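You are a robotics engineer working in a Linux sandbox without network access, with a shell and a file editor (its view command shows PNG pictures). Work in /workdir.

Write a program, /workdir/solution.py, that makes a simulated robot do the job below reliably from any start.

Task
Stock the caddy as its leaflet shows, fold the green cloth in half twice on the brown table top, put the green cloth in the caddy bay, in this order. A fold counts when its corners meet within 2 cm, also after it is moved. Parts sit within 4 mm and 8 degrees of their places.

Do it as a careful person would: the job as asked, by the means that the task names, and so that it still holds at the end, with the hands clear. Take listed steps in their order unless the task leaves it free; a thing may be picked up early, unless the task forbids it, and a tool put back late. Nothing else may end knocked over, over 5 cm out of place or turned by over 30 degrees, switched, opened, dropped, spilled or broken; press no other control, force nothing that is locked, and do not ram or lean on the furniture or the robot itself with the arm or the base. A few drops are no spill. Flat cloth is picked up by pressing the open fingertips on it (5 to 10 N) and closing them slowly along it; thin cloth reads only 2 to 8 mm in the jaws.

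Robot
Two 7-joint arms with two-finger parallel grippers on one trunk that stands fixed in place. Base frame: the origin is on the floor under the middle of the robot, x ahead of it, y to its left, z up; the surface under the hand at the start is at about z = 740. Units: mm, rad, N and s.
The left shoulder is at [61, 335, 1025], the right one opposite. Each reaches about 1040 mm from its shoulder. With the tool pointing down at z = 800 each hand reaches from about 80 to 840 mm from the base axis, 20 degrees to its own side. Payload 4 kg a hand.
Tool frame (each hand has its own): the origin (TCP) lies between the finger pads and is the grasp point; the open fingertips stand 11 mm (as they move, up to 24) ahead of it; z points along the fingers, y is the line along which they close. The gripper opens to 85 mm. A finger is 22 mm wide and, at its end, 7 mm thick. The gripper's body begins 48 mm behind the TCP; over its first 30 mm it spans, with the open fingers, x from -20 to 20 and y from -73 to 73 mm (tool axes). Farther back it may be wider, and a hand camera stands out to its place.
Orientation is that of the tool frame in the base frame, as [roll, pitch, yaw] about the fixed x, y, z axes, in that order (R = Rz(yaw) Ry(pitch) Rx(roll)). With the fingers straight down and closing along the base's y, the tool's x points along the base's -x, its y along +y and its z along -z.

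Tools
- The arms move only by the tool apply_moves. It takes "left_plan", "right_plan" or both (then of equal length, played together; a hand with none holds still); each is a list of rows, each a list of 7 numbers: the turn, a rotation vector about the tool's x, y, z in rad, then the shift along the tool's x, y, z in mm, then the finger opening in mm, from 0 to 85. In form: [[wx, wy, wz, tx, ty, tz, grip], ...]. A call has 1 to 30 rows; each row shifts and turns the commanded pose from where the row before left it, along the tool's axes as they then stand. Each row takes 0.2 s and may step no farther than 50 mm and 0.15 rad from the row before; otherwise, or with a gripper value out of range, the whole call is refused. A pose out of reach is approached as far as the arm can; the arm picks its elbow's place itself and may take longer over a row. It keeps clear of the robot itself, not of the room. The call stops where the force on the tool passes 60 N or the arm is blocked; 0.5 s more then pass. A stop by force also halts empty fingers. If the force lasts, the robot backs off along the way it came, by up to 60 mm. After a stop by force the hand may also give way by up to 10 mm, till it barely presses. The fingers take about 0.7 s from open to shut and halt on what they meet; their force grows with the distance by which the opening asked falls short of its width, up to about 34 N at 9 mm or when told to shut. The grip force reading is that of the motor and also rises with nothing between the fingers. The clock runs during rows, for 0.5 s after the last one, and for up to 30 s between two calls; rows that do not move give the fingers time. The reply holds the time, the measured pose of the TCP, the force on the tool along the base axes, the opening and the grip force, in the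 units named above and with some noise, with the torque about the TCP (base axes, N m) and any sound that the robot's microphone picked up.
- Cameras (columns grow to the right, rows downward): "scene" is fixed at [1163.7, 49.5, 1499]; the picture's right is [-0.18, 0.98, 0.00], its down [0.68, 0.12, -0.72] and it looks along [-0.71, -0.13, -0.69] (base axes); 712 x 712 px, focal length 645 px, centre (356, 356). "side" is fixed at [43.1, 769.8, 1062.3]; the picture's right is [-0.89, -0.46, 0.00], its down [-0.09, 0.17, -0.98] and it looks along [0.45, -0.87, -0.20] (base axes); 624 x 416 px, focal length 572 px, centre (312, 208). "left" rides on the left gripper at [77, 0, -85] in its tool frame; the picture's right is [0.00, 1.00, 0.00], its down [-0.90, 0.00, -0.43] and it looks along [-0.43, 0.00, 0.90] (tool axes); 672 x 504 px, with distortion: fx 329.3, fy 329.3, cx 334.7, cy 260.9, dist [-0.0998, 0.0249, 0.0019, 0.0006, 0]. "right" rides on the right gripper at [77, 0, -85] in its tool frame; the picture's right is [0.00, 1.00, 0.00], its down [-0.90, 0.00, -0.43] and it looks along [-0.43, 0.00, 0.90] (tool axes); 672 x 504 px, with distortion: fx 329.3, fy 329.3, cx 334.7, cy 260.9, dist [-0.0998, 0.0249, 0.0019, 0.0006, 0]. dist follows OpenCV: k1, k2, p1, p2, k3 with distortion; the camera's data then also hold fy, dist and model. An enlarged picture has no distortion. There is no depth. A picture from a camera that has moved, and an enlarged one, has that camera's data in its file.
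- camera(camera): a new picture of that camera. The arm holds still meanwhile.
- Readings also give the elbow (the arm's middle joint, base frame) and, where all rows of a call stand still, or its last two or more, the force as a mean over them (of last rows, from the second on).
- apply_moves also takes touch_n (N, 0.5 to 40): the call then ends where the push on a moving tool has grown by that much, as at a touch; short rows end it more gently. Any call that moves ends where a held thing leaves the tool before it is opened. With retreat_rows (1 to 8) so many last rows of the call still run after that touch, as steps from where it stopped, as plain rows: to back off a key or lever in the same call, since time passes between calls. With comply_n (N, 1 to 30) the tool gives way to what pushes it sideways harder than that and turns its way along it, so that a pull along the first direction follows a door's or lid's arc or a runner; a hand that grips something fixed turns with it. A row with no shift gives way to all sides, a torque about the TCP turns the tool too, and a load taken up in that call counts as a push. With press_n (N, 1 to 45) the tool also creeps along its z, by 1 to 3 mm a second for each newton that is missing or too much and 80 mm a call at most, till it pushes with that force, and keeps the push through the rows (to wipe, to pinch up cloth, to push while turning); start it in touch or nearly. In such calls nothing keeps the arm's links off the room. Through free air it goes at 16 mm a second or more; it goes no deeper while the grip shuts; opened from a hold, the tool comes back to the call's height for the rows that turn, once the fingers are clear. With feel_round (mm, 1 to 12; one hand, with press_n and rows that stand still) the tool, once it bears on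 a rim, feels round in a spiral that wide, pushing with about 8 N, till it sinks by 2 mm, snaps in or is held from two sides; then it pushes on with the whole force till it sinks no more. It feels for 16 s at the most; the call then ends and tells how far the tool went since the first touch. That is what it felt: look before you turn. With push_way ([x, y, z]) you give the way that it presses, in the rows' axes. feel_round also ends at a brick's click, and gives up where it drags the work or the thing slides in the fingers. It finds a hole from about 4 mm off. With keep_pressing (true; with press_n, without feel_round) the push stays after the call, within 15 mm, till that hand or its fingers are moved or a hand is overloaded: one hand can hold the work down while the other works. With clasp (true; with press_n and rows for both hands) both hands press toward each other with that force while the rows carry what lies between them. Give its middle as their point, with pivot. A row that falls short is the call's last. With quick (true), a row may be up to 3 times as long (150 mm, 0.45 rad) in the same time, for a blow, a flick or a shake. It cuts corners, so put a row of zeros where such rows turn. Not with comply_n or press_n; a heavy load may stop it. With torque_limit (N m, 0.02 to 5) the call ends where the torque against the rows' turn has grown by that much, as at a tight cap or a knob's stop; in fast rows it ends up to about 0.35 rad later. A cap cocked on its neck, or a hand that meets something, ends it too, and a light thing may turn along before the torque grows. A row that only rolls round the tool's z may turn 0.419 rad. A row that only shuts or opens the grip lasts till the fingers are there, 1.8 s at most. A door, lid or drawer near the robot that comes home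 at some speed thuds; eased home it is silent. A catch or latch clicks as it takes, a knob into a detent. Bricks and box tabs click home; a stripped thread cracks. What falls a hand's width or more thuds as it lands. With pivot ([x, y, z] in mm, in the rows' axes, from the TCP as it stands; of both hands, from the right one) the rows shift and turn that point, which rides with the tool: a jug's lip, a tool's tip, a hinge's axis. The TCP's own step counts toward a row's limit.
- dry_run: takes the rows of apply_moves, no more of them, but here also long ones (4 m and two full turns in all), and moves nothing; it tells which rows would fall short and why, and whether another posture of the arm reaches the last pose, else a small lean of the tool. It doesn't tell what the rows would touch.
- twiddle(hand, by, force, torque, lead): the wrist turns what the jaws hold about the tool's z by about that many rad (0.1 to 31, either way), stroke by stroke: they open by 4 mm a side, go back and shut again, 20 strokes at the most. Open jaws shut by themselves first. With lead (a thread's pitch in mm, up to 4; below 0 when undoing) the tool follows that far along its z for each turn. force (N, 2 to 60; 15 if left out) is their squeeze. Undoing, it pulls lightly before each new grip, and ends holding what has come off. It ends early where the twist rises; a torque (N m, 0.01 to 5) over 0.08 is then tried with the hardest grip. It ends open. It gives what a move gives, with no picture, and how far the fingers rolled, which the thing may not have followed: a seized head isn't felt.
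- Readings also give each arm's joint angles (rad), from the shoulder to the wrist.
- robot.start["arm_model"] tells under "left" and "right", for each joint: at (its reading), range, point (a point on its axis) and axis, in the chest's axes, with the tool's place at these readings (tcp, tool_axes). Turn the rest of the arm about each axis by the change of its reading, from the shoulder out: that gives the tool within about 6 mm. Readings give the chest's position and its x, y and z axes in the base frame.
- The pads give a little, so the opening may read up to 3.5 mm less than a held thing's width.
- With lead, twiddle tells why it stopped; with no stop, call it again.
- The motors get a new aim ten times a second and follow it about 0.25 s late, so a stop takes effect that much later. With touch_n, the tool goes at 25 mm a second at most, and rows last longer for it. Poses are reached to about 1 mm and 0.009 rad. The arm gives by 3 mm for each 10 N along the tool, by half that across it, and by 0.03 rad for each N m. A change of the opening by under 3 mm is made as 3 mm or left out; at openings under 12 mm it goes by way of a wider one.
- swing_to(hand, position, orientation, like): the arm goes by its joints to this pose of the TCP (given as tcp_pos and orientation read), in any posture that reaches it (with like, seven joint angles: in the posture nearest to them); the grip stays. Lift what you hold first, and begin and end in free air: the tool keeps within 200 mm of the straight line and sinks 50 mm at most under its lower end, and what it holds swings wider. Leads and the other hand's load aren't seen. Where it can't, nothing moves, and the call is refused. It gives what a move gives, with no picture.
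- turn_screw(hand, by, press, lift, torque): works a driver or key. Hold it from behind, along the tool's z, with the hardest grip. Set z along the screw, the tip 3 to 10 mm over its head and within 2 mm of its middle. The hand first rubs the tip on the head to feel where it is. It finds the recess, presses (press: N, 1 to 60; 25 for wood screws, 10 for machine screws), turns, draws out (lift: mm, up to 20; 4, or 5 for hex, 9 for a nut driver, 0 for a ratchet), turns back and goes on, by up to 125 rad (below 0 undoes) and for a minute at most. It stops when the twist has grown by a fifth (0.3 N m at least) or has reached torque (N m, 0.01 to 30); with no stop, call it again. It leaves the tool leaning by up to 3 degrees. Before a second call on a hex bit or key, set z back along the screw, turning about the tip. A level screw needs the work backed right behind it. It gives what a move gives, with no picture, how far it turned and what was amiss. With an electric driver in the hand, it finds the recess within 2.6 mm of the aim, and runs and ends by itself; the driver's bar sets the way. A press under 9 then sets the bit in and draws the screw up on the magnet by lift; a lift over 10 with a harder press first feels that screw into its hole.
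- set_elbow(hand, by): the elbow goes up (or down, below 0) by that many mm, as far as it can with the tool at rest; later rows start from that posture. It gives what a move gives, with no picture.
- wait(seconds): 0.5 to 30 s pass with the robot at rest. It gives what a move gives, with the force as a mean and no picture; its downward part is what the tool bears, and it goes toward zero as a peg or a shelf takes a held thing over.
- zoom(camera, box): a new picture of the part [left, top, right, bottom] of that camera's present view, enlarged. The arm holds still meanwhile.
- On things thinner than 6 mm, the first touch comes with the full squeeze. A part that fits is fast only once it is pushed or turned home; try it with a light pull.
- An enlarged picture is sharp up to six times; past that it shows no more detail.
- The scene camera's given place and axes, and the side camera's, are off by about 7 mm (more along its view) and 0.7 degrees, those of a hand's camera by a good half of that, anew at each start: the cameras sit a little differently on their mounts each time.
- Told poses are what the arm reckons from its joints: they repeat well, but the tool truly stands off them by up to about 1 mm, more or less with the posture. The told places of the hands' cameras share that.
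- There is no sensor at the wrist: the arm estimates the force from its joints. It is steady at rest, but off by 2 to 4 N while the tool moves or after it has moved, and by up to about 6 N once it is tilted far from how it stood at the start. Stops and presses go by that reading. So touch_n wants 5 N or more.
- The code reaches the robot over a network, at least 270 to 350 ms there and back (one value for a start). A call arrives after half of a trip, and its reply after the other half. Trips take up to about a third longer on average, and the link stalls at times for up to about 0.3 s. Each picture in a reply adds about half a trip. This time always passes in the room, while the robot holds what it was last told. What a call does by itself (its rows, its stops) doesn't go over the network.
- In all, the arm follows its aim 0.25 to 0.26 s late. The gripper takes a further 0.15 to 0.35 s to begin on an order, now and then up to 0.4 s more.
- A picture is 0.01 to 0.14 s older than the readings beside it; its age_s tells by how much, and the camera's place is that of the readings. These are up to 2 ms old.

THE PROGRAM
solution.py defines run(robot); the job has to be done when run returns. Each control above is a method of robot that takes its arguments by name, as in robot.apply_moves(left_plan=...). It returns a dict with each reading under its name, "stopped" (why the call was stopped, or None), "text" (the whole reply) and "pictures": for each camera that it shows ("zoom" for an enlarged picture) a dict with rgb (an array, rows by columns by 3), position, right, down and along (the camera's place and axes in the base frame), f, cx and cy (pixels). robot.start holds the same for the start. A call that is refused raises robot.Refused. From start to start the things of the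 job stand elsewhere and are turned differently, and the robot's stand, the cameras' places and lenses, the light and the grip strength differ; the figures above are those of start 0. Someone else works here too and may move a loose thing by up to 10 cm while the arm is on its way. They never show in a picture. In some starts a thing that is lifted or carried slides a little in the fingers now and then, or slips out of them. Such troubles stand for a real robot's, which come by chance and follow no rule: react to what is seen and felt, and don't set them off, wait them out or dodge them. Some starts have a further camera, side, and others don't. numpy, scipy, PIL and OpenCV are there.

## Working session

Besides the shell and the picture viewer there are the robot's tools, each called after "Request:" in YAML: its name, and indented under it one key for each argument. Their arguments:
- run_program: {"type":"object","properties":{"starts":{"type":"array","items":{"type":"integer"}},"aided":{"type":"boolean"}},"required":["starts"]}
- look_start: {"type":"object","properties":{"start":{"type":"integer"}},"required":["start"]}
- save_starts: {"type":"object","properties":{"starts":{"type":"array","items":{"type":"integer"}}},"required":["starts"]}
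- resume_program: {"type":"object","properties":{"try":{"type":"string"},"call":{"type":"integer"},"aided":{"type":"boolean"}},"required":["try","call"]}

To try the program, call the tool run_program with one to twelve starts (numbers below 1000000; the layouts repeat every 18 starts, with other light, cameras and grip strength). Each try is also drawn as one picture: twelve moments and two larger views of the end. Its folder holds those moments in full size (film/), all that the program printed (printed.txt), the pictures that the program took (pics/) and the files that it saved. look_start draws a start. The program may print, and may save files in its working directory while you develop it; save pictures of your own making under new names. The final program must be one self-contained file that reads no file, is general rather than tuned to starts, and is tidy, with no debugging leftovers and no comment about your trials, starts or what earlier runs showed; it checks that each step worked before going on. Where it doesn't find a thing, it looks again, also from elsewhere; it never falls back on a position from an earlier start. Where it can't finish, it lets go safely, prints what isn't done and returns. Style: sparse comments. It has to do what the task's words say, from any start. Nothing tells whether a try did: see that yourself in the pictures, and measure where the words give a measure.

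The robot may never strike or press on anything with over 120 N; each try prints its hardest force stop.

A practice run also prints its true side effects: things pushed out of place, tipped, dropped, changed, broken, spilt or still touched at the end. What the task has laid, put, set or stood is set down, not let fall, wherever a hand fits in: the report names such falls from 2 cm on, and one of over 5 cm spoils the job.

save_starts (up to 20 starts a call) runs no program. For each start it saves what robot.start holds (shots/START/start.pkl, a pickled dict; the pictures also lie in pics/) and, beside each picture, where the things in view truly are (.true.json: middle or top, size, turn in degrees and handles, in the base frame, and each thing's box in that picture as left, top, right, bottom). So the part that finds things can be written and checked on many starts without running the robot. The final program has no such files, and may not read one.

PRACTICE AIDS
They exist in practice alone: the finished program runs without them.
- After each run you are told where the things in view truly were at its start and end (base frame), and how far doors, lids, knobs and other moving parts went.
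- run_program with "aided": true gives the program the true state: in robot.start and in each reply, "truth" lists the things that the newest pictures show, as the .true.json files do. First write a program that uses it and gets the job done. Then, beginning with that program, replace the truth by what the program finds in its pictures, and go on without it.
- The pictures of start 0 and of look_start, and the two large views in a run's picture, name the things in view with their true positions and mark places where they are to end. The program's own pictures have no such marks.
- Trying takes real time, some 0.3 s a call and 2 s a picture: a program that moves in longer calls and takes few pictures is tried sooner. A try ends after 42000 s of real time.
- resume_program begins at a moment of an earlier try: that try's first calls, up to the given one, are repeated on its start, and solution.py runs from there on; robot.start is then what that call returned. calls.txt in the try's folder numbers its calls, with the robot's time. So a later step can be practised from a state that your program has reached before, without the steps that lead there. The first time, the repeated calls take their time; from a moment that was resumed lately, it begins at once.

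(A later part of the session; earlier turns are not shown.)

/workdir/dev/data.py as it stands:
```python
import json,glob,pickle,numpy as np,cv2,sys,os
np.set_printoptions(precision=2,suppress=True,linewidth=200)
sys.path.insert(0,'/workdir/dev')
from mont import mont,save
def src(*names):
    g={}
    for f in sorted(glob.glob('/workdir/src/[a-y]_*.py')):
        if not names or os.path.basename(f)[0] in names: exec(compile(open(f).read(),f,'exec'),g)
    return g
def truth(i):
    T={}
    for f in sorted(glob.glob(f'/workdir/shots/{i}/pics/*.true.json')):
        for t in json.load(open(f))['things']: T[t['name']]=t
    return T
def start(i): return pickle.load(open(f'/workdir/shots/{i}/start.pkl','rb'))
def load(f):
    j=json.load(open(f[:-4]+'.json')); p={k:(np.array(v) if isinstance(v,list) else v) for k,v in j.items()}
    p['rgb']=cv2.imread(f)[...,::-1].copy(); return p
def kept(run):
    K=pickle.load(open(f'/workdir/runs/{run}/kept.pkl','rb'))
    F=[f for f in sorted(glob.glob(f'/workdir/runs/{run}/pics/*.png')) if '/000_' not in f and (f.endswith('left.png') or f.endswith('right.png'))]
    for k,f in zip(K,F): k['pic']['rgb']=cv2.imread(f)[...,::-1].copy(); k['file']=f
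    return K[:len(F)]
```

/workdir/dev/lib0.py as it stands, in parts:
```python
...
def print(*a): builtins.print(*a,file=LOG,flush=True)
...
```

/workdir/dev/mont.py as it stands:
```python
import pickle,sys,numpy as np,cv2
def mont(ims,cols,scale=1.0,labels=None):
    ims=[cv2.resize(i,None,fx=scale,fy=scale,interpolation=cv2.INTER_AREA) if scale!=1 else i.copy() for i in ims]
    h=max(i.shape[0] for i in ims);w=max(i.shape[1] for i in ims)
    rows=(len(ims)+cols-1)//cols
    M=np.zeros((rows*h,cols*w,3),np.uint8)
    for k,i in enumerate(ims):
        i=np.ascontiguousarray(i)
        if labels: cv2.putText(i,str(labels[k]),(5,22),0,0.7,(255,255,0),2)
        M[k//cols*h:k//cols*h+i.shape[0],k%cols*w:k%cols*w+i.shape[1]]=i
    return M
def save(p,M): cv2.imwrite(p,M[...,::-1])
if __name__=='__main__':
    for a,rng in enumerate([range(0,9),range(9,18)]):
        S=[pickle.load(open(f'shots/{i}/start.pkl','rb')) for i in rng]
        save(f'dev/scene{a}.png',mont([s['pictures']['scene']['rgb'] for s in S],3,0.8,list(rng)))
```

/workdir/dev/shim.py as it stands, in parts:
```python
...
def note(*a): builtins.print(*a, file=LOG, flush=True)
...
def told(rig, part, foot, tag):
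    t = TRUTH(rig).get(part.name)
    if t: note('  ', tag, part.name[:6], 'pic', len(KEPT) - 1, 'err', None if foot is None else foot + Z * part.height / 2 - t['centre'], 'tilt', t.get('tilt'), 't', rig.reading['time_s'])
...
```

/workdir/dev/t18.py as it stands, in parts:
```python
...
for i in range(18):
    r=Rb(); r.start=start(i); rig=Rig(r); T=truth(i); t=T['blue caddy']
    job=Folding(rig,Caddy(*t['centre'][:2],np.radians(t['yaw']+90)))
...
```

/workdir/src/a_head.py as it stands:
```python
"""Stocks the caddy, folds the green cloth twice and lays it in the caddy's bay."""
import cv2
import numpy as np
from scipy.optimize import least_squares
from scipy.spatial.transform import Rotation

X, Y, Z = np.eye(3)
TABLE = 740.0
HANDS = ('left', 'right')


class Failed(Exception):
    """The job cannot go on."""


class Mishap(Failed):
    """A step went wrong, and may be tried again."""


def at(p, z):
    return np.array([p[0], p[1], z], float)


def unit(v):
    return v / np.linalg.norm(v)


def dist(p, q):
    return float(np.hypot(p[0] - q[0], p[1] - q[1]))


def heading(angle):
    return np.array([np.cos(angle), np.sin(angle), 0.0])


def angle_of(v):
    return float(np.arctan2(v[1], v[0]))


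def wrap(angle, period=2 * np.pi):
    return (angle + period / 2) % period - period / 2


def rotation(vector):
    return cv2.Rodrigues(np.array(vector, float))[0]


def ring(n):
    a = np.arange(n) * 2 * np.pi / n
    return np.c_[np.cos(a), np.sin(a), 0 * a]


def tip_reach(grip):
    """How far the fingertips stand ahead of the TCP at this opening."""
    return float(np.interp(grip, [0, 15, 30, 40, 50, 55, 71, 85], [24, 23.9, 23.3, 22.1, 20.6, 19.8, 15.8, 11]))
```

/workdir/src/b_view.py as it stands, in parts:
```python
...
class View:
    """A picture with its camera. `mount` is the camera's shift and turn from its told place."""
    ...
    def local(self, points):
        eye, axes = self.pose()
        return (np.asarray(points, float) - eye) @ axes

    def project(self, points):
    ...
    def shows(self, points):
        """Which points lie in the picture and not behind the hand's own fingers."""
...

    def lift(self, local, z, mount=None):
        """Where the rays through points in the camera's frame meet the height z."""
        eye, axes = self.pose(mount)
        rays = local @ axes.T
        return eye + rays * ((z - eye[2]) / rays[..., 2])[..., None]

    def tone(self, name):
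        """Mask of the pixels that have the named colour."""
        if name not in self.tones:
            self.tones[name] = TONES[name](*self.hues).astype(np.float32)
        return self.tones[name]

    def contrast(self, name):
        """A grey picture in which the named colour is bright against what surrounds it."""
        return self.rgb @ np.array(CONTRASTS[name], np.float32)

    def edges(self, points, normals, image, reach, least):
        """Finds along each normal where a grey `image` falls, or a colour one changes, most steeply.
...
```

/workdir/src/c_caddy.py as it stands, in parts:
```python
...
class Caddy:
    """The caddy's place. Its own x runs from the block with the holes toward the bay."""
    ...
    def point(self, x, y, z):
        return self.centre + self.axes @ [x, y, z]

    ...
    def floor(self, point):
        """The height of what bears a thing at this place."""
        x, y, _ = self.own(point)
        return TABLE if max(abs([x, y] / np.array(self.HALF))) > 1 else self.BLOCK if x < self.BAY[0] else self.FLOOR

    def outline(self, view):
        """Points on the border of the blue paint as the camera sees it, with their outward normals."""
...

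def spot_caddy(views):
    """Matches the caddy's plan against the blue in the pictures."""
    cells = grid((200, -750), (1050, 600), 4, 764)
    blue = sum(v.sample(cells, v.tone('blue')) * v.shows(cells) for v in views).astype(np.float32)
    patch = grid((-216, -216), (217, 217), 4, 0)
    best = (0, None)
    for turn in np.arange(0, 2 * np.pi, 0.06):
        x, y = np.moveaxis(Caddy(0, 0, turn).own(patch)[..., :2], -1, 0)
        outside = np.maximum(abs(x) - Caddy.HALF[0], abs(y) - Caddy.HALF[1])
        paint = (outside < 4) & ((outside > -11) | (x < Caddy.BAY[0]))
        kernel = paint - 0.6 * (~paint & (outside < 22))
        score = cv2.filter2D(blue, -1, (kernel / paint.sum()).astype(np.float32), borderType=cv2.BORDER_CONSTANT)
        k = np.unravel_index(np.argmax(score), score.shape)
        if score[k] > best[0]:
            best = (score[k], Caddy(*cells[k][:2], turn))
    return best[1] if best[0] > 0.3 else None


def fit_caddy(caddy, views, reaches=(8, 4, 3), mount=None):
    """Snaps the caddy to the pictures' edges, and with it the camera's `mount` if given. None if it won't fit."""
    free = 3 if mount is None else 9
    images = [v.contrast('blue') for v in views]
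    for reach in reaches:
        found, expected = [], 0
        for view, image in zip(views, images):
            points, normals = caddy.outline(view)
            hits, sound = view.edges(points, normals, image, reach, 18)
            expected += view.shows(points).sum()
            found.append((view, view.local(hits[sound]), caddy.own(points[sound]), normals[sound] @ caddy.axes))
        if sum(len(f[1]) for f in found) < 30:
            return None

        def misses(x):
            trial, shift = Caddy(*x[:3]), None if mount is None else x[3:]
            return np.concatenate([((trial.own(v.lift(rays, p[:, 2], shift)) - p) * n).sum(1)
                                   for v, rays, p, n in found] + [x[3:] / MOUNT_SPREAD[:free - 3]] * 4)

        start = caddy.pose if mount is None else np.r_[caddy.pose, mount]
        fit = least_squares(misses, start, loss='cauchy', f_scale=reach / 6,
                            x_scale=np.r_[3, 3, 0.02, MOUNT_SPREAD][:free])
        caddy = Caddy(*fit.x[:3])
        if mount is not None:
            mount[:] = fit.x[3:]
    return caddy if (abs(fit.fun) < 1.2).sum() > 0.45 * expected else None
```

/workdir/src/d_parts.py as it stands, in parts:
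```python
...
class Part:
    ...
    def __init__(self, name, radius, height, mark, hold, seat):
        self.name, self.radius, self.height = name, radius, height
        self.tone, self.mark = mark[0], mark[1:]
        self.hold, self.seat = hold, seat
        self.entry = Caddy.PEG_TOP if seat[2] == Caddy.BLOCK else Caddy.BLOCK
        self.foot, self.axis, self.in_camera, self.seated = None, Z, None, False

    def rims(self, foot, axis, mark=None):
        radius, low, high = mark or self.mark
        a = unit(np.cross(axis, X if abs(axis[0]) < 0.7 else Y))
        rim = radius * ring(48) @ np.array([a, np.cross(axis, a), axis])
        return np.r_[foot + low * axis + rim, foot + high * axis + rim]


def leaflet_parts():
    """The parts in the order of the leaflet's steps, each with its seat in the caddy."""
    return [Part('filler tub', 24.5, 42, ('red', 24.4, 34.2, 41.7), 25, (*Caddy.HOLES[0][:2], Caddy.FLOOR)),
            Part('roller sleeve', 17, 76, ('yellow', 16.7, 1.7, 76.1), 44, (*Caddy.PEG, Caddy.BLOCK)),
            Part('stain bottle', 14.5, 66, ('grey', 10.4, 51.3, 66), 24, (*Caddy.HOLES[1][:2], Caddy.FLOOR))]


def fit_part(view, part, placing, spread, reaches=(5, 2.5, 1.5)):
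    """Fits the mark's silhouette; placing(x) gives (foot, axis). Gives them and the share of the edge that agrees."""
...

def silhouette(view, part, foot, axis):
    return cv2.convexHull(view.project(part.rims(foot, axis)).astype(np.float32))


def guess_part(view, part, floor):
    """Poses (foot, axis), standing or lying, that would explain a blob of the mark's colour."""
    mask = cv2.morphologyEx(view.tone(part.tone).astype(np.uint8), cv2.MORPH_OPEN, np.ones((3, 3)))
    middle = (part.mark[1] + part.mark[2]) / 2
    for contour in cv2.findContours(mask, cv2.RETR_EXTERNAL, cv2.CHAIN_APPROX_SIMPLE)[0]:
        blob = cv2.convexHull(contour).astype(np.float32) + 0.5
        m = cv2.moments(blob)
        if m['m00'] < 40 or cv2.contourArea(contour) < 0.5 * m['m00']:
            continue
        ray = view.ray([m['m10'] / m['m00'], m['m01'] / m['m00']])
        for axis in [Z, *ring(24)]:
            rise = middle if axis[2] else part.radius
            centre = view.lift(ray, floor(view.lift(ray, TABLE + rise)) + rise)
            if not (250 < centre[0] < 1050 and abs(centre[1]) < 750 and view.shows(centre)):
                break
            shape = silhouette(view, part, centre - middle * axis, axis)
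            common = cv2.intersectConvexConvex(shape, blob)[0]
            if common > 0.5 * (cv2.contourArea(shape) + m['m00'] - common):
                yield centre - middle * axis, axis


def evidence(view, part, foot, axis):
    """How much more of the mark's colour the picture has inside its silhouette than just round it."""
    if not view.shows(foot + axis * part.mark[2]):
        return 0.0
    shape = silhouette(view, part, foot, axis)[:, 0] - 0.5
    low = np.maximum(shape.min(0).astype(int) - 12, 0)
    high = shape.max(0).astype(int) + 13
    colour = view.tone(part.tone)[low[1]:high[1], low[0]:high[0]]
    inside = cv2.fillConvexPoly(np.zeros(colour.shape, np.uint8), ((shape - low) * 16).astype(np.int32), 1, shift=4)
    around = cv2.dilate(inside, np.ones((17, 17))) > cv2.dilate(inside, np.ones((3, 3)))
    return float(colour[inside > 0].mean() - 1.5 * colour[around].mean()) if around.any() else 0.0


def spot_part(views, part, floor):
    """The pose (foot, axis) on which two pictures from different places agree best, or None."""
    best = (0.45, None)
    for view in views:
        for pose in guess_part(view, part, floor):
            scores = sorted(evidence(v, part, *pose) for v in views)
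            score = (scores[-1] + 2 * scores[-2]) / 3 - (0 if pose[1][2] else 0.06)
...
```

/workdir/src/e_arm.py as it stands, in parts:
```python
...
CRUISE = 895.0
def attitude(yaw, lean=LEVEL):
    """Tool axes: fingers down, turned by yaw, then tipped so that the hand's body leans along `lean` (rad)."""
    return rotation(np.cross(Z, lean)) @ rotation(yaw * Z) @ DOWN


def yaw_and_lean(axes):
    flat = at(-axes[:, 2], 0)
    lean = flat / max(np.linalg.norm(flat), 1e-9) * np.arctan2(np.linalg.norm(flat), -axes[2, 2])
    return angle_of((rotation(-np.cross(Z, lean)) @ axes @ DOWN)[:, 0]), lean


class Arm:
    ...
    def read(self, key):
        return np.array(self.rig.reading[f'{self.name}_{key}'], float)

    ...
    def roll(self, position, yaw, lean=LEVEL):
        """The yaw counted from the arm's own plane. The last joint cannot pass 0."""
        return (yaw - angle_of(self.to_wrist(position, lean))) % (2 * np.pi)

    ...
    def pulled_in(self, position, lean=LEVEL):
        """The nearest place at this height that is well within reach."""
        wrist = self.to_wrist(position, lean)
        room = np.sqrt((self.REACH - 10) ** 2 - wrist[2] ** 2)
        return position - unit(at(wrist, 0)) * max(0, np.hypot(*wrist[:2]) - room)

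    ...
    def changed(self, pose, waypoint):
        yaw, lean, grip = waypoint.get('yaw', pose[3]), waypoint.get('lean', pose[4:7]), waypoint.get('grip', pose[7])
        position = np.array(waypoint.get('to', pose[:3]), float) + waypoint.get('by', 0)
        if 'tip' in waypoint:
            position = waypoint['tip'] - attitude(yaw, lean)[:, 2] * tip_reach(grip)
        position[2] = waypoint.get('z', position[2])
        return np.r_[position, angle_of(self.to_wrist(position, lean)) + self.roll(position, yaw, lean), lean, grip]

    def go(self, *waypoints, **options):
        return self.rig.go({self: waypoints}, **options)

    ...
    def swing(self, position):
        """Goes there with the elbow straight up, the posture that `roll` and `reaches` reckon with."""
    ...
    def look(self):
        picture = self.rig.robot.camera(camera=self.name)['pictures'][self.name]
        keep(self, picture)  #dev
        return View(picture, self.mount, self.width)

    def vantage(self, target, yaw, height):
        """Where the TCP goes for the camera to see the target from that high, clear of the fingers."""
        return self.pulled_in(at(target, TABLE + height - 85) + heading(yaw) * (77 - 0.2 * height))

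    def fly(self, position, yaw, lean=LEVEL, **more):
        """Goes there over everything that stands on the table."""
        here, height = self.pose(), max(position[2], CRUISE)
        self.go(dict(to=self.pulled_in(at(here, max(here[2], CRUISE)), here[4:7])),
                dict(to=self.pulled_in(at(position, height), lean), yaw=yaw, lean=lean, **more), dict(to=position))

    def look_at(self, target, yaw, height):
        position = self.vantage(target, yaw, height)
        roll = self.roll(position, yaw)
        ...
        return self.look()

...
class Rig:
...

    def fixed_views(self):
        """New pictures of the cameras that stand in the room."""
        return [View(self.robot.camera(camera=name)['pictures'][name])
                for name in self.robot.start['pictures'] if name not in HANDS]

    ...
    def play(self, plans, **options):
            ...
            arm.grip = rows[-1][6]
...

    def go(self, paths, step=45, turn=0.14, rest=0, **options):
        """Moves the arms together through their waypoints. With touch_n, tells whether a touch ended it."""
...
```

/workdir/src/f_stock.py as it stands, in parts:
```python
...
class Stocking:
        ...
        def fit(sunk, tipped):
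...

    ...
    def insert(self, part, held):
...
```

View /workdir/dev/a.png

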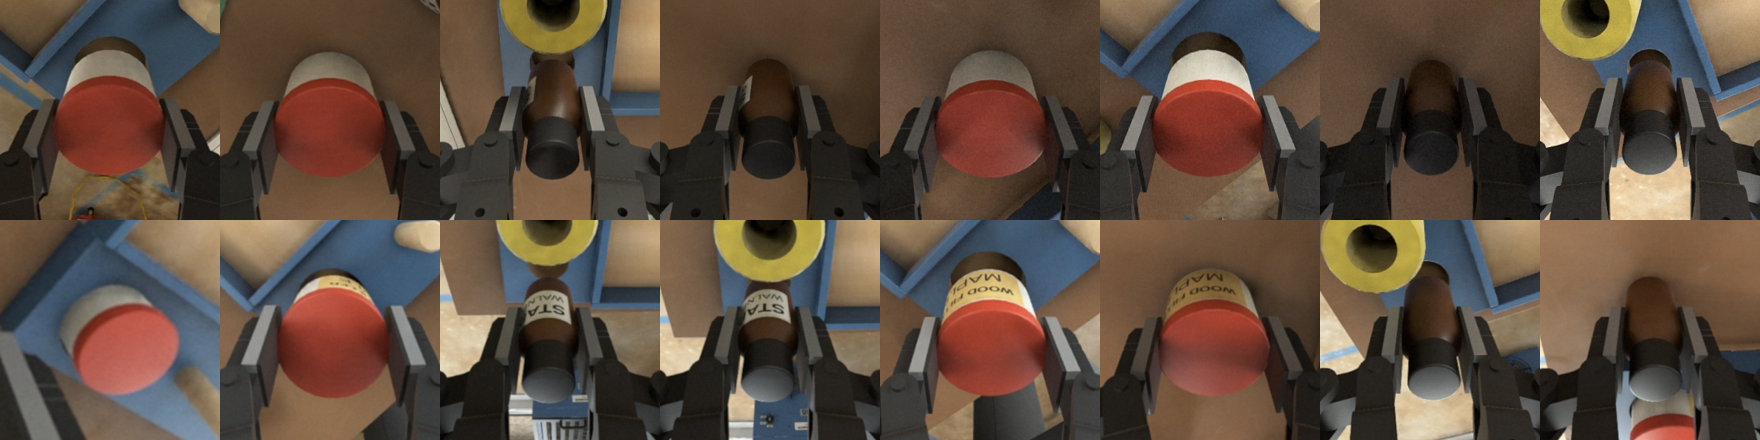

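```bash
cd /workdir && cat > dev/t20.py <<'E'
import sys; sys.path.insert(0,'dev')
from data import *
import re
code=open('src/c_caddy.py').read().replace("    return caddy if (abs(fit.fun)","    global LAST; LAST=((abs(fit.fun) < 1.2).sum(), len(fit.fun), expected, caddy, found)\n    return caddy if (abs(fit.fun)")
g=src('a','b'); exec(code,g)
for s in sys.argv[1:]:
    K=kept(s); L=open(f'runs/{s}/log.txt').read()
    t=K[0]['truth']['blue caddy']; V=[g['View'](k['pic'],K[5]['mount'],k['width']) for k in K[:3]]
    c=g['fit_caddy'](g['spot_caddy'](V),V,(14,8,4,3))
    out=[]
    for i in sorted(set(map(int,re.findall(r'(?:held|sits .*) \w+ +pic (\d+)',L)))):
        k=K[i]; v=g['View'](k['pic'],k['mount'],k['width']); g['LAST']=None
        r=g['fit_caddy'](c,[v],(5,3,2)); a=g['LAST']
        out.append(f"{i}:{'' if r else 'X'}"+(f"{a[0]}/{a[1]}/{a[2]} {np.linalg.norm(a[3].point(-127,0,0)-c.point(-127,0,0)):.1f}" if a else 'few'))
    print(s[-2:],' | '.join(out))
E
python3 dev/t20.py $(ls runs | grep ^013)
```

```text
37 6:87/87/117 1.2 | 7:92/95/123 1.2 | 11:105/108/125 1.0 | 12:98/100/123 0.7 | 16:48/58/87 1.3 | 17:64/72/103 0.8
38 6:79/91/115 0.1 | 7:91/100/120 0.3 | 11:73/78/114 0.1 | 12:78/84/118 0.4 | 16:55/56/85 0.8 | 17:70/74/98 0.7
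39 6:92/93/117 0.8 | 7:100/102/123 0.9 | 11:X53/72/137 0.1 | 15:X54/74/140 0.1 | 19:X55/72/137 0.1 | 23:X55/77/139 0.3
40 9:88/90/114 0.7 | 10:91/99/120 0.8
41 6:88/89/113 0.6 | 7:94/97/119 0.5 | 11:105/108/128 0.8 | 12:103/106/126 1.0 | 16:55/59/92 0.8 | 17:83/88/119 0.9
43 6:91/91/116 0.7 | 7:99/101/122 0.7 | 11:94/97/110 1.2 | 12:94/99/109 1.2 | 16:48/53/84 1.4 | 17:67/75/99 1.0
45 6:94/97/121 0.3 | 7:108/113/131 0.6 | 11:102/104/128 0.4 | 12:103/105/128 0.4 | 16:48/51/80 1.0 | 17:55/58/80 0.9 | 18:63/69/92 0.9 | 31:40/44/84 0.8 | 32:52/65/87 0.4 | 33:59/60/116 0.7 | 34:X49/53/129 3.9 | 41:46/47/80 2.7 | 42:46/51/84 2.7 | 43:45/53/84 1.0 | 44:59/60/88 2.1 | 45:56/57/94 3.3
48 6:88/90/115 0.7 | 7:97/101/121 0.9 | 11:107/110/130 0.8 | 12:105/108/131 0.9 | 16:44/50/79 1.8 | 17:64/69/100 1.3
49 6:80/93/117 0.3 | 7:86/99/121 0.5 | 11:110/112/132 0.3 | 12:111/112/132 0.2 | 16:46/51/84 0.8 | 17:59/70/101 0.3
50 6:88/96/119 0.2 | 7:96/108/125 0.4 | 18:109/112/130 0.3 | 19:108/111/131 0.4 | 23:60/63/91 0.2 | 24:78/81/106 0.3
51 6:81/88/112 0.7 | 7:87/96/117 0.6 | 11:100/102/124 0.4 | 12:99/101/123 0.5 | 16:40/42/77 0.4 | 17:50/54/89 0.9
53 6:94/95/117 0.5 | 7:103/107/124 0.7 | 11:109/113/132 0.7 | 12:109/112/132 0.5 | 16:50/54/86 0.7 | 17:67/70/101 1.0
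```

```bash
cd /workdir && cat >> dev/t20.py <<'E'
if len(sys.argv)==2:
    I=[]
    for i in (11,15):
        k=K[i]; v=g['View'](k['pic'],k['mount'],k['width']); im=k['pic']['rgb'].copy()
        p,n=c.outline(v); h,sound=v.edges(p,n,v.contrast('blue'),3,18)
        for q,ok,sh in zip(v.project(h),sound,v.shows(p)):
            if sh: cv2.circle(im,tuple(map(int,q)),2,(0,255,0) if ok else (255,0,0),-1)
        I.append(im)
    save('dev/a.png',mont(I,2,1))
E
python3 dev/t20.py 013_start39
```

```text
39 6:92/93/117 0.8 | 7:100/102/123 0.9 | 11:X53/72/137 0.1 | 15:X54/74/140 0.1 | 19:X55/72/137 0.1 | 23:X55/77/139 0.3
```

View /workdir/dev/a.png

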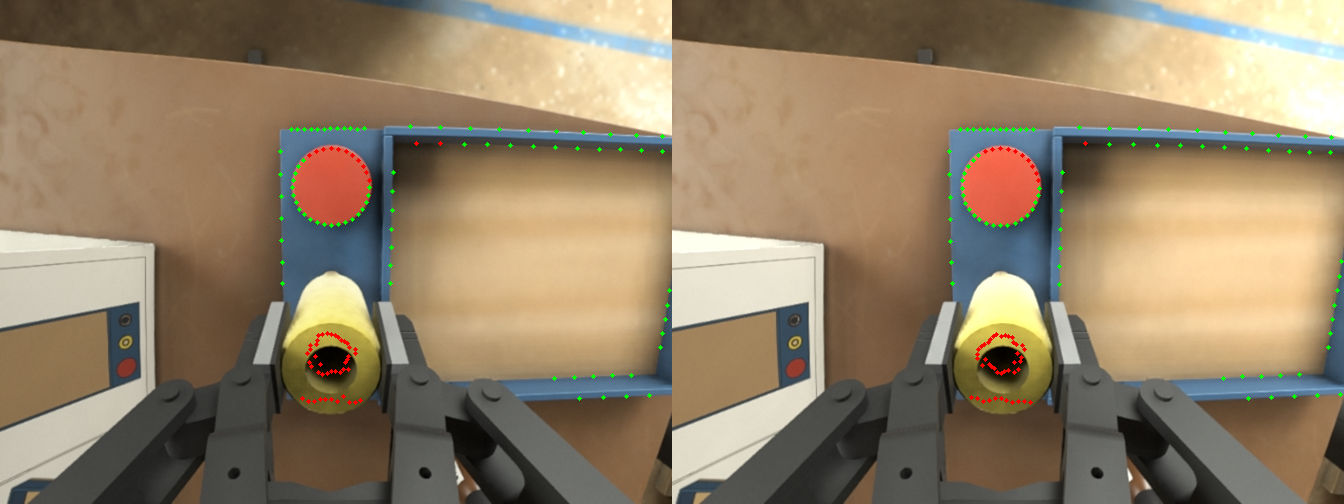

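```bash
cd /workdir && python3 - <<'E'
import re
p='src/c_caddy.py'; s=open(p).read()
s=s.replace('''        x, y, _ = self.own(point)
        return TABLE if max(abs([x, y] / np.array(self.HALF))) > 1 else self.BLOCK if x < self.BAY[0] else self.FLOOR
''','''        own = self.own(point)
        if max(abs(own[:2]) / self.HALF) > 1:
            return TABLE
        sunk = own[0] > self.BAY[0] or any(dist(own, hole) < hole[2] - 8 for hole in self.HOLES)
        return self.FLOOR if sunk else self.BLOCK
''')
s=s.replace('''def fit_caddy(caddy, views, reaches=(8, 4, 3), mount=None):
    """Snaps the caddy to the pictures' edges, and with it the camera's `mount` if given. None if it won't fit."""
''','''def fit_caddy(caddy, views, reaches, mount=None, covers=()):
    """Snaps the caddy to the pictures' edges, and with it the camera's `mount` if given. None if it won't fit."""
''')
s=s.replace('''            hits, sound = view.edges(points, normals, image, reach, 18)
            expected += view.shows(points).sum()
''','''            shown = view.shows(points) & ~view.hidden(points, covers)
            hits, sound = view.edges(points, normals, image, reach, 18)
            sound &= shown
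            expected += ((normals[shown] @ caddy.axes)[:, :2] ** 2).sum(0)
''')
s=s.replace('''    return caddy if (abs(fit.fun) < 1.2).sum() > 0.45 * expected else None
''','''    normals = np.concatenate([f[3] for f in found])
    agreeing = (normals[abs(fit.fun[:len(normals)]) < 1.2, :2] ** 2).sum(0)
    return caddy if np.all(agreeing > np.maximum(0.45 * expected, 4)) else None
''')
s=s.replace("if sum(len(f[1]) for f in found) < 30:","if sum(len(f[1]) for f in found) < 20:")
open(p,'w').write(s)

p='src/b_view.py'; s=open(p).read()
s=s.replace('''    def lift(self, local, z, mount=None):''','''    def hull(self, points):
        return cv2.convexHull(self.project(points).astype(np.float32))

    def hidden(self, points, covers):
        """Which points fall within the picture of one of these convex bodies, each given by points."""
        hulls = [self.hull(cover) for cover in covers]
        return np.array([any(cv2.pointPolygonTest(hull, tuple(pixel), False) > 0 for hull in hulls)
                         for pixel in self.project(points)])

    def lift(self, local, z, mount=None):''')
open(p,'w').write(s)

p='src/d_parts.py'; s=open(p).read()
s=s.replace('''        return np.r_[foot + low * axis + rim, foot + high * axis + rim]
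''','''        return np.r_[foot + low * axis + rim, foot + high * axis + rim]

    def body(self, foot, axis, margin=0):
        return self.rims(foot, axis, (self.radius + margin, -margin, self.height + margin))

    @property
    def standing(self):
        return self.axis[2] > 0.7
''')
s=s.replace('''        self.hold, self.seat = hold, seat
''','''        self.mark_middle, self.hold, self.seat = (mark[2] + mark[3]) / 2, hold, seat
''')
a=s.index('def silhouette(')
s=s[:a]+'''def guess_part(view, part, floor):
    """Poses (foot, axis), standing or lying, that would explain a blob of the mark's colour."""
    mask = cv2.morphologyEx(view.tone(part.tone).astype(np.uint8), cv2.MORPH_OPEN, np.ones((3, 3)))
    for contour in cv2.findContours(mask, cv2.RETR_EXTERNAL, cv2.CHAIN_APPROX_SIMPLE)[0]:
        blob = cv2.convexHull(contour).astype(np.float32) + 0.5
        m = cv2.moments(blob)
        if m['m00'] < 40 or cv2.contourArea(contour) < 0.5 * m['m00']:
            continue
        ray = view.ray([m['m10'] / m['m00'], m['m01'] / m['m00']])
        for level, (rise, axes) in product((TABLE, Caddy.FLOOR, Caddy.BLOCK),
                                           ((part.mark_middle, [Z]), (part.radius, ring(24)))):
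            centre = view.lift(ray, level + rise)
            if not (250 < centre[0] < 1050 and abs(centre[1]) < 750 and view.shows(centre) and floor(centre) == level):
                continue
            for axis in axes:
                shape = view.hull(part.rims(centre - part.mark_middle * axis, axis))
                common = cv2.intersectConvexConvex(shape, blob)[0]
                if common > 0.5 * (cv2.contourArea(shape) + m['m00'] - common):
                    yield centre - part.mark_middle * axis, axis


def patch(view, points):
    """The window round the points' silhouette, and masks of what lies inside it and just round it."""
    shape = view.hull(points)[:, 0] - 0.5
    low = np.maximum(shape.min(0).astype(int) - 12, 0)
    high = shape.max(0).astype(int) + 13
    window = np.s_[low[1]:high[1], low[0]:high[0]]
    inside = np.zeros(view.rgb[window].shape[:2], np.uint8)
    cv2.fillConvexPoly(inside, ((shape - low) * 16).astype(np.int32), 1, shift=4)
    return window, inside > 0, cv2.dilate(inside, np.ones((17, 17))) > cv2.dilate(inside, np.ones((3, 3)))


def evidence(view, part, foot, axis):
    """How much more of the mark's colour the picture has inside its silhouette than just round it."""
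    if not view.shows(foot + axis * part.mark[2]):
        return 0.0
    window, inside, around = patch(view, part.rims(foot, axis))
    colour = view.tone(part.tone)[window]
    return float(colour[inside].mean() - 1.5 * colour[around].mean()) if around.any() else 0.0


def prominence(view, part, foot, axis):
    """How much more the whole body differs from its surroundings than these do among themselves."""
    if not view.shows(foot + axis * part.height / 2):
        return 0.0
    window, inside, around = patch(view, part.body(foot, axis))
    shades = view.shades[window]
    odd = np.minimum(np.linalg.norm(shades - np.median(shades[around], 0), axis=-1) / 25, 1)
    return float(odd[inside].mean() - odd[around].mean())


def spot_part(views, part, floor):
    """The pose (foot, axis) on which two pictures from different places agree best, or None."""
    def score(foot, axis):
        scores = sorted(evidence(view, part, foot, axis) for view in views)
        return (scores[-1] + 2 * scores[-2]) / 3 - (0 if axis[2] else 0.06)

    best = max((pose for view in views for pose in guess_part(view, part, floor)), key=lambda p: score(*p), default=None)
    if best is None or score(*best) < 0.45:
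        return None
    if best[1][2]:
        return best
    mark = best[0] + part.mark_middle * best[1]
    return max(((mark - part.mark_middle * axis, axis) for axis in ring(48)),
               key=lambda pose: score(*pose) + sum(prominence(view, part, *pose) for view in views))

'''
open(p,'w').write(s)
p='src/a_head.py'; s=open(p).read()
s=s.replace('import cv2\n','from itertools import product\n\nimport cv2\n')
open(p,'w').write(s)
E
cat > src/f_stock.py <<'E'

# ---------------------------------------------------------------- stocking

def hand_points(grip):
    """Points on the outside of the fingers, the gripper and its camera, in the tool frame."""
    tip, half = tip_reach(grip), grip / 2
    points = [(x * wide, y * side, z) for x in (-1, 0, 1) for y in (-1, 1) for wide, side, z in (
        (11, half + 8, tip), (11, half + 11, tip - 18), (12, half + 16, tip - 35), (16, half + 27, tip - 48),
        (20, 63 + grip / 8, -52), (20, 63 + grip / 8, -80), (20, 30, -48))]
    points += [(*p[:2], z) for p in 45 * ring(12) for z in (-80, -120)]
    points += [(x, y, -72) for x in (45, 65, 95) for y in (-46, -23, 0, 23, 46)]
    return np.array(points, float)


def clearance(points, posts):
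    """Least distance of the points from upright cylinders (place, radius, top)."""
    return min([np.maximum(np.hypot(*(points[:, :2] - place[:2]).T) - radius, points[:, 2] - top).min()
                for place, radius, top in posts] + [99.0])


def tilt_of(held):
    """How far the hand leans, away from its camera, when what it holds is upright."""
    return np.arctan2(held[1][0], -held[1][2])


class Stocking:
    """Finds the caddy and the parts and seats them, with the right hand. `held` is (foot, axis) in the tool frame."""
    RIGHTING_TILT = 0.95

    def __init__(self, rig):
        self.rig, self.arm, self.parts = rig, rig.right, leaflet_parts()
        self.caddy, self.held, self.span = None, None, 0

    def views_round(self, place):
        turns = (-1, 0, 1) if self.arm.pose()[3] < np.pi else (1, 0, -1)
        return [self.arm.look_at(place - 35 * k * Y, np.pi + k * np.pi / 2, 400) for k in turns]

    def survey(self):
        """Finds the caddy and the parts beside it, and sets the hand camera's mount by the caddy."""
        arm = self.arm
        views = self.rig.start_views()
        older = [view for view in views if view.mount is arm.mount]
        guess = spot_caddy(older) or spot_caddy(views)
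        arm.swing(arm.vantage(guess.centre if guess else arm.position, np.pi, 400))
        for attempt in range(4):
            views = self.views_round((guess.centre if guess else at((560, -300 + 150 * attempt), 0)) + 95 * Y)
            guess = spot_caddy(views)
            self.caddy = guess and fit_caddy(guess, views + older, (14, 8, 4, 3), arm.mount)
            if self.caddy:
                self.spot_parts(views)
                return
            arm.mount[:], older = 0, []
            guess = guess or spot_caddy(self.rig.fixed_views())
        raise Failed('the caddy was not found')

    def refit(self, views, guess=None):
        """Sharpens the caddy's place; tells whether the pictures show it where it was, or where guessed."""
        covers = [part.body(part.foot, part.axis, 3) for part in self.parts if part.foot is not None]
        caddy = fit_caddy(guess or self.caddy, views, (14, 8, 4, 3) if guess else (5, 3, 2), covers=covers)
        note('  caddy', caddy and caddy.point(-127, 0, 0) - self.caddy.point(-127, 0, 0))  #dev
        if caddy:
            self.caddy = caddy
            for part in self.parts:
                part.foot = caddy.point(*part.seat) if part.seated else part.foot
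        return caddy is not None

    def find_caddy(self):
        for offset in (0, 150 * Y, -150 * Y):
            views = self.views_round(self.caddy.centre + offset)
            if self.refit(views, spot_caddy(views)):
                return
        raise Failed('the caddy was not found again')

    def spot_parts(self, views):
        """Notes where the pictures show the parts that are still loose; gives those."""
        poses = {part: spot_part(views, part, self.caddy.floor) for part in self.parts if not part.seated}
        for part, pose in poses.items():
            part.foot, part.axis = pose or (part.foot, part.axis)
            told(self.rig, part, pose and pose[0], f'spot {pose and pose[1]}')  #dev
        return [part for part, pose in poses.items() if pose]

    def find(self, part):
        """Looks for the part where it was last seen, and then over the rest of the table."""
        places = [self.caddy.centre + offset for offset in (150 * Y, 0, 330 * Y, -200 * Y)]
        for place in places if part.foot is None else [part.foot, *places]:
            views = self.views_round(place)
            self.refit(views)
            if part in self.spot_parts(views):
                return
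        raise Failed(f'the {part.name} was not found')

    def posts(self, but):
        """What stands on the table and on the caddy."""
        posts = [(self.caddy.point(*Caddy.PEG, 0), 8, Caddy.PEG_TOP)]
        for part in self.parts:
            if part is not but and part.foot is not None:
                top = part.body(part.foot, part.axis)[:, 2].max()
                posts += [(part.foot + k * part.height * part.axis, part.radius, top) for k in (0, 0.5, 1)]
        return posts

    def room(self, part, position, yaw, lean, grip):
        """How much room the hand has in this pose."""
        points = position + hand_points(grip) @ attitude(yaw, lean).T
        own = self.caddy.own(points)
        outside = (abs(own[:, :2]) - Caddy.HALF).max(1)
        inside = np.min([own[:, 0] - Caddy.BAY[0], Caddy.BAY[1] - own[:, 0], Caddy.BAY[2] - abs(own[:, 1])], 0)
        # The leaflet may stand right behind a far part, leaning back.
        behind = max(part.body(part.foot, part.axis, 8)[:, 0].max(), self.caddy.centre[0] + Caddy.HALF[0] + 20)
        return min(clearance(points, self.posts(part)), np.max([outside, inside, own[:, 2] - Caddy.RIM + 16], 0).min(),
                   (behind + 0.4 * (points[:, 2] - TABLE) - points[:, 0]).min())

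    def grasps(self, part):
        """Ways to take the part: the TCP's place, the yaw, the tilt and the span between the jaws."""
        across = 2 * part.radius
        if part.standing:
            for yaw, tilt in product(np.arange(24) * np.pi / 12, np.arange(-4, 5) * 0.15):
                yield part.foot + Z * (part.hold + tip_reach(across) * np.cos(tilt) + 11 * abs(tilt)), yaw, tilt, across
            return
        ways = list(product(range(4), np.arange(-2, 3) * 0.25))
        for quarter, tilt in ways + [(0, self.RIGHTING_TILT)] * bool(part.axis[1] < -0.8):
            yaw, span = angle_of(part.axis) + quarter * np.pi / 2, part.height if quarter % 2 else across
            along = attitude(yaw, tilt * heading(yaw))[:, 2]
            tip = part.foot + part.axis * part.height / 2 + 8 * along
            tip[2] = max(tip[2], part.foot[2] - part.radius + 5 + 11 * np.sin(abs(tilt)))
            yield tip - tip_reach(span) * along, yaw, tilt, span

    def best_grasp(self, part):
        """The one with most room. The hand leans only as far as the reach asks, or to stand a lying part up."""
        options = []
        for position, yaw, tilt, span in self.grasps(part):
            lean = tilt * heading(yaw)
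            if self.arm.reaches(position + 60 * Z, yaw, lean):
                room = self.room(part, position, yaw, lean, min(span + 18, 85))
                bonus = 15 * (tilt == self.RIGHTING_TILT and room > 4) or -25 * abs(tilt) - 12 * (span == part.height)
                turn = abs(self.arm.roll(position, yaw, lean) - np.pi)
                options.append((min(room, 22) + bonus - turn, position, yaw, tilt, span))
        if not options:
            raise Failed(f'the {part.name} is out of reach')
        return max(options, key=lambda o: o[0])[1:]

    def seat_yaw(self, part):
        """The yaw with most room at the part's seat."""
        options = []
        for yaw in self.caddy.pose[2] + np.arange(0, 2 * np.pi, np.pi / 8):
            lean = tilt_of(self.held) * heading(yaw)
            position = self.caddy.point(*part.seat) - attitude(yaw, lean) @ self.held[0]
            if self.arm.reaches(position + 80 * Z, yaw, lean):
                room = self.room(part, position, yaw, lean, 2 * part.radius + 14)
                inward = -heading(yaw) @ unit(self.caddy.centre - at(position, 0))
                options.append((min(room, 18) + 3 * inward - abs(self.arm.roll(position, yaw, lean) - np.pi), yaw))
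        if not options:
            raise Mishap(f'the seat of the {part.name} is out of reach')
        return max(options)[1]

    def measure(self, view, part, reaches):
        """Sharpens the part's place; tells whether the picture shows it there."""
        mark = part.foot + part.mark_middle * part.axis

        def placing(x):
            axis = rotation(x[2] * Z) @ part.axis
            return mark + at(x, 0) - part.mark_middle * axis, axis

        foot, axis, agree = fit_part(view, part, placing, np.array([2, 2, 0.01]) * reaches[0], reaches)
        told(self.rig, part, foot, f'measure {agree:.2f} {evidence(view, part, foot, axis):.2f}')  #dev
        if agree > 0.3:
            part.foot, part.axis = foot, axis
        return agree > 0.3 and evidence(view, part, foot, axis) > 0.3

    def pick(self, part):
        """Takes hold of the part; gives the hand's tilt."""
        arm = self.arm
        position, yaw, tilt, self.span = self.best_grasp(part)
        lean, middle = tilt * heading(yaw), part.height / 2
        offset = position - part.foot - middle * part.axis
        above = Z * (part.height - part.hold + 18 if part.standing else 2 * part.radius + 12)
        arm.fly(arm.pulled_in(at(position, CRUISE), lean), yaw, lean, grip=min(self.span + 18, 85))
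        for reaches in ((9, 5, 2.5), (4, 2.5, 1.5)):
            if not self.measure(arm.look(), part, reaches):
                raise Mishap(f'the {part.name} is not where it was')
            position = part.foot + middle * part.axis + offset
            arm.go(dict(to=position + above))
        if arm.go(dict(to=position + above - 10 * Z), dict(to=position), touch_n=12):
            raise Mishap(f'the hand met something on its way to the {part.name}')
        arm.go(dict(grip=self.span - 12), rest=2)
        note('grip', part.name, arm.width, arm.read('finger_force'), 'tilt', round(tilt, 2), 'yaw', round(yaw, 2))  #dev
        if not self.holding():
            raise Mishap(f'the {part.name} is not in the jaws')
        view = arm.look()
        self.measure(view, part, (3, 2, 1.5))
        self.note_held(view, part)
        return tilt

    def holding(self):
        return abs(self.arm.width - self.span + 1) < 5

    def note_held(self, view, part):
        self.held = (part.foot - self.arm.position) @ self.arm.axes, part.axis @ self.arm.axes
        part.in_camera = view.local(part.foot), part.axis @ view.pose()[1]

    def in_hand(self, view, part):
        """Notes how the part now sits in the jaws: as before, unless the picture clearly shows that it slid."""
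        if not self.holding():
            raise Mishap(f'the {part.name} slipped')
        (eye, axes), grasp, across = view.pose(), self.arm.position, self.arm.axes[:, 1]
        foot, axis = eye + axes @ part.in_camera[0], axes @ part.in_camera[1]

        def fit(sunk, tipped):
            def placing(x):
                turn = rotation((tipped + x[2]) * across)
                return grasp + turn @ (foot - grasp) - (sunk + x[0]) * Z + x[1] * np.cross(across, Z), turn @ axis
            return fit_part(view, part, placing, np.array([4, 3, 0.05]), (3, 2, 1.5))

        now = fit(0, 0)
        if now[2] < 0.7:
            best = max((fit(sunk, tipped) for sunk in range(0, 21, 4) for tipped in np.arange(-3, 4) * 0.1),
                       key=lambda f: f[2] - np.linalg.norm(f[0] - foot) / 200)
            now = best if best[2] > now[2] + 0.15 else now
        note('  in hand', (now[0] - foot) @ self.arm.axes, 57 * (now[1] - axis), round(now[2], 2), self.arm.width)  #dev
        part.foot, part.axis = now[:2] if now[2] > 0.7 and np.linalg.norm(now[0] - foot) > 2 else (foot, axis)
        told(self.rig, part, part.foot, 'held')  #dev
        self.note_held(view, part)

    def carry(self, part, foot, yaw, tilt):
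        """Takes the held part's foot to that place, as low as what stands between allows."""
        arm, lean = self.arm, tilt * heading(yaw)
        start = arm.pose()
        end = arm.changed(start, dict(to=foot - attitude(yaw, lean) @ self.held[0], yaw=yaw, lean=lean))
        points = np.r_[hand_points(self.span), part.body(*self.held), [self.held[0]]]
        way = np.concatenate([at(p, end[2]) + points @ attitude(p[3], p[4:7]).T for p in np.linspace(start, end, 40)])
        rise = next((r for r in range(0, 90, 10) if clearance(way + r * Z, self.posts(part)) > 9), 90)
        arm.go(dict(z=end[2] + rise), dict(to=end[:3] + rise * Z, yaw=yaw, lean=lean), dict(to=end[:3]), step=35)

    def line_up(self, part):
        """Brings the part over its seat, until a picture shows both as they were thought to be."""
        for _ in range(5):
            held, above = self.held, self.caddy.point(*part.seat[:2], max(part.entry + 12, Caddy.RIM + 12))
            self.carry(part, above, self.seat_yaw(part), tilt_of(held))
            view = self.arm.look()
            self.in_hand(view, part)
            if not self.refit([view]):
                self.find_caddy()
            elif np.linalg.norm(self.held[0] - held[0]) < 4 and abs(tilt_of(self.held) - tilt_of(held)) < 0.07:
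                return
        raise Mishap(f'the {part.name} could not be lined up with its seat')

    def insert(self, part):
        arm, seat = self.arm, self.caddy.point(*part.seat)
        goal, depth = seat - arm.axes @ self.held[0], part.entry - seat[2]
        arm.go(dict(to=goal + Z * (depth + 5)))
        touched = arm.go(dict(to=goal + Z * (depth + 3)), dict(to=goal), touch_n=8, step=4)
        note('  down', touched, arm.position - goal, arm.read('contact_force'))  #dev
        if touched and arm.position[2] - goal[2] > 5:
            self.rig.play({arm: [[0] * 6 + [arm.grip]] * 3}, press_n=10, feel_round=3, push_way=(-Z @ arm.axes).tolist())
            note('  felt', arm.position - goal)  #dev
        return arm.position[2] - goal[2] < min(depth - 4, 12)

    def release(self, part):
        part.foot, part.axis = self.arm.position + self.arm.axes @ self.held[0], self.arm.axes @ self.held[1]
        self.held = None
        self.arm.go(dict(grip=min(self.span + 12, 85)))
        self.arm.go(dict(by=Z * (part.height - part.hold + 25)))

    def set_in_bay(self, part, tilt=None):
        """Sets the held part down in the bay: upright, or with a tilt as it lay, its top toward the right."""
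        middle, yaws = self.caddy.bay, np.pi * np.array([1.5, 1.25, 1, 0.75, 0.5])
        if tilt is None:
            tilt, foot = tilt_of(self.held), middle
            yaw = min(yaws, key=lambda a: not self.arm.reaches(middle + 100 * Z, a, tilt * heading(a)))
        else:
            axes = {a: attitude(a, tilt * heading(a)) @ self.held[1] for a in yaws}
            yaw = min(yaws, key=lambda a: axes[a][1] + 9 * (not self.arm.reaches(middle + 80 * Z, a, tilt * heading(a))))
            foot = middle + part.radius * Z - part.height / 2 * axes[yaw]
        self.carry(part, foot + 40 * Z, yaw, tilt)
        self.arm.go(dict(by=-20 * Z))
        self.arm.go(dict(by=-24 * Z), touch_n=7, step=4)
        self.release(part)

    def sits(self, view, part):
        self.refit([view])
        seat = self.caddy.point(*part.seat)
        foot, _, agree = fit_part(view, part, lambda x: (seat + x, Z), np.full(3, 4.0), (3, 2, 1.5))
        told(self.rig, part, foot, f'sits {agree:.2f} {foot - seat}')  #dev
        return agree > 0.4 and dist(foot, seat) < 4 and abs(foot[2] - seat[2]) < 6

    def advance(self, part):
        """One round with the part: stands it up if it lies, else seats it. Tells whether it then sits."""
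        if dist(part.foot, self.caddy.point(*part.seat)) < 10:
            if self.sits(self.arm.look_at(part.foot, self.caddy.pose[2] + np.pi, 240), part):
                return True
        tilt = self.pick(part)
        if not part.standing:
            self.set_in_bay(part, None if tilt == self.RIGHTING_TILT else tilt)
            return False
        for _ in range(3):
            self.line_up(part)
            if self.insert(part):
                self.release(part)
                return self.sits(self.arm.look(), part)
        raise Mishap(f'the {part.name} does not go into its seat')

    def let_go(self, part):
        """Frees the hand after a mishap; a part that it still holds is set down first."""
        if self.held is not None and self.holding():
            self.set_in_bay(part, None if part.standing else yaw_and_lean(self.arm.axes)[1] @ heading(self.arm.pose()[3]))
        self.held = None
        self.arm.go(dict(grip=min(self.span + 18, 85)))

    def stock(self, part):
        for attempt in range(9):
            try:
                if attempt or part.foot is None:
                    self.let_go(part)
                    self.find(part)
                if self.advance(part):
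                    part.seated, part.foot, part.axis = True, self.caddy.point(*part.seat), Z
                    return
            except Mishap as mishap:
                note('MISHAP', mishap)  #dev
                self.arm.look(); self.rig.fixed_views()  #dev
                continue
        self.let_go(part)
        raise Failed(f'the {part.name} could not be seated')

E
python3 - <<'E'
p='/workdir/src/e_arm.py'; s=open(p).read()
s=s.replace('''    def fixed_views(self):''','''    def start_views(self):
        mounts = {arm.name: arm.mount for arm in (self.left, self.right)}
        return [View(picture, mounts.get(name), 85 if name in mounts else None)
                for name, picture in self.robot.start['pictures'].items()]

    def fixed_views(self):''')
open(p,'w').write(s)
E
cat > dev/t20.py <<'E'
import sys; sys.path.insert(0,'dev')
from data import *
import re
code=open('src/c_caddy.py').read().replace("    return caddy if np.all(agree","    global LAST; LAST=(agreeing.round(),expected.round(),caddy)\n    return caddy if np.all(agree")
g=src('a','b'); exec(code,g); exec(open('src/d_parts.py').read(),g)
for s in sys.argv[1:]:
    K=kept(s); L=open(f'runs/{s}/log.txt').read()
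    V=[g['View'](k['pic'],K[5]['mount'],k['width']) for k in K[:3]]
    c=g['fit_caddy'](g['spot_caddy'](V),V,(14,8,4,3)); P=g['leaflet_parts'](); Z=g['Z']
    out=[]
    for i in sorted(set(map(int,re.findall(r'(?:held|sits .*) \w+ +pic (\d+)',L))))[:6]:
        k=K[i]; v=g['View'](k['pic'],k['mount'],k['width']); g['LAST']=None
        cov=[p.body(np.array(k['truth'][p.name]['centre'])-Z*p.height/2,Z,3) for p in P]
        r=g['fit_caddy'](c,[v],(5,3,2),covers=cov); a=g['LAST']
        false=sum(g['fit_caddy'](g['Caddy'](*(c.pose+d)),[v],(5,3,2),covers=cov) is not None for d in ([30,0,0],[-30,0,0],[0,30,0],[0,-30,0],[70,0,0],[-70,0,0],[12,0,0],[0,12,0]))
        out.append(f"{i}:{'' if r else 'X'}"+(f"{a[0].astype(int)}/{a[1].astype(int)} {np.linalg.norm(a[2].point(-127,0,0)-c.point(-127,0,0)):.1f}" if a else 'few')+('F'*false))
    print(s[-2:],' | '.join(out))
E
python3 dev/t20.py $(ls runs | grep ^013)
```

```text
37 6:[36 45]/[42 45] 1.2 | 7:[31 43]/[37 43] 1.1 | 11:[27 61]/[29 61] 0.9 | 12:[29 61]/[29 62] 0.7 | 16:[15 15]/[15 15] 1.0 | 17:[21 20]/[21 20] 0.9
38 6:[30 43]/[41 43] 0.1F | 7:[32 41]/[36 41] 0.2FF | 11:[24 41]/[24 43] 0.1F | 12:[29 40]/[29 43] 0.4 | 16:[16 16]/[16 16] 0.8 | 17:[20 21]/[20 21] 0.7
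39 6:[42 44]/[42 44] 0.8 | 7:[37 43]/[37 43] 0.9 | 11:[14 39]/[19 43] 0.1F | 15:[16 36]/[21 44] 0.1FF | 19:[14 38]/[19 43] 0.1FF | 23:[16 39]/[21 44] 0.4FF
40 9:[40 41]/[41 41] 0.7 | 10:[32 40]/[37 40] 0.7F
41 6:[42 41]/[42 41] 0.6F | 7:[36 39]/[37 39] 0.5F | 11:[30 59]/[30 59] 0.7 | 12:[30 56]/[30 56] 0.9 | 16:[18 22]/[18 22] 0.9 | 17:[17 20]/[17 20] 0.9
43 6:[40 40]/[40 40] 0.7F | 7:[37 41]/[37 41] 0.7F | 11:[20 61]/[20 61] 1.1 | 12:[21 60]/[21 60] 1.1 | 16:[13 15]/[13 15] 1.4 | 17:[20 19]/[20 19] 1.0
45 6:[35 46]/[35 46] 0.4 | 7:[37 54]/[37 55] 0.6 | 11:[33 48]/[33 48] 0.4 | 12:[33 48]/[33 48] 0.3 | 16:[12 14]/[12 14] 0.9 | 17:[15 16]/[15 16] 0.9
48 6:[34 40]/[38 40] 0.8 | 7:[34 42]/[37 42] 0.9F | 11:[34 58]/[34 58] 0.7 | 12:[33 59]/[33 59] 0.9 | 16:[12 14]/[12 14] 1.8 | 17:[20 20]/[20 20] 1.2
49 6:[30 43]/[42 43] 0.3 | 7:[25 41]/[37 41] 0.5 | 11:[34 55]/[34 55] 0.3 | 12:[33 55]/[33 55] 0.3 | 16:[14 15]/[14 15] 1.1 | 17:[20 18]/[20 18] 0.4
50 6:[34 44]/[42 44] 0.2 | 7:[27 45]/[37 45] 0.3FF | 18:[33 54]/[33 54] 0.3 | 19:[33 55]/[33 55] 0.3 | 23:[18 18]/[18 18] 0.3 | 24:[17 20]/[17 20] 0.2
51 6:[36 38]/[41 38] 0.6 | 7:[28 37]/[36 38] 0.5 | 11:[32 52]/[32 52] 0.4F | 12:[32 52]/[32 52] 0.5 | 16:[11 16]/[11 16] 0.6 | 17:[16 21]/[16 21] 0.9
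53 6:[41 46]/[42 46] 0.5 | 7:[37 45]/[37 45] 0.6 | 11:[34 56]/[34 56] 0.6 | 12:[34 57]/[34 57] 0.5 | 16:[16 15]/[16 15] 0.7 | 17:[16 17]/[16 17] 1.1
```

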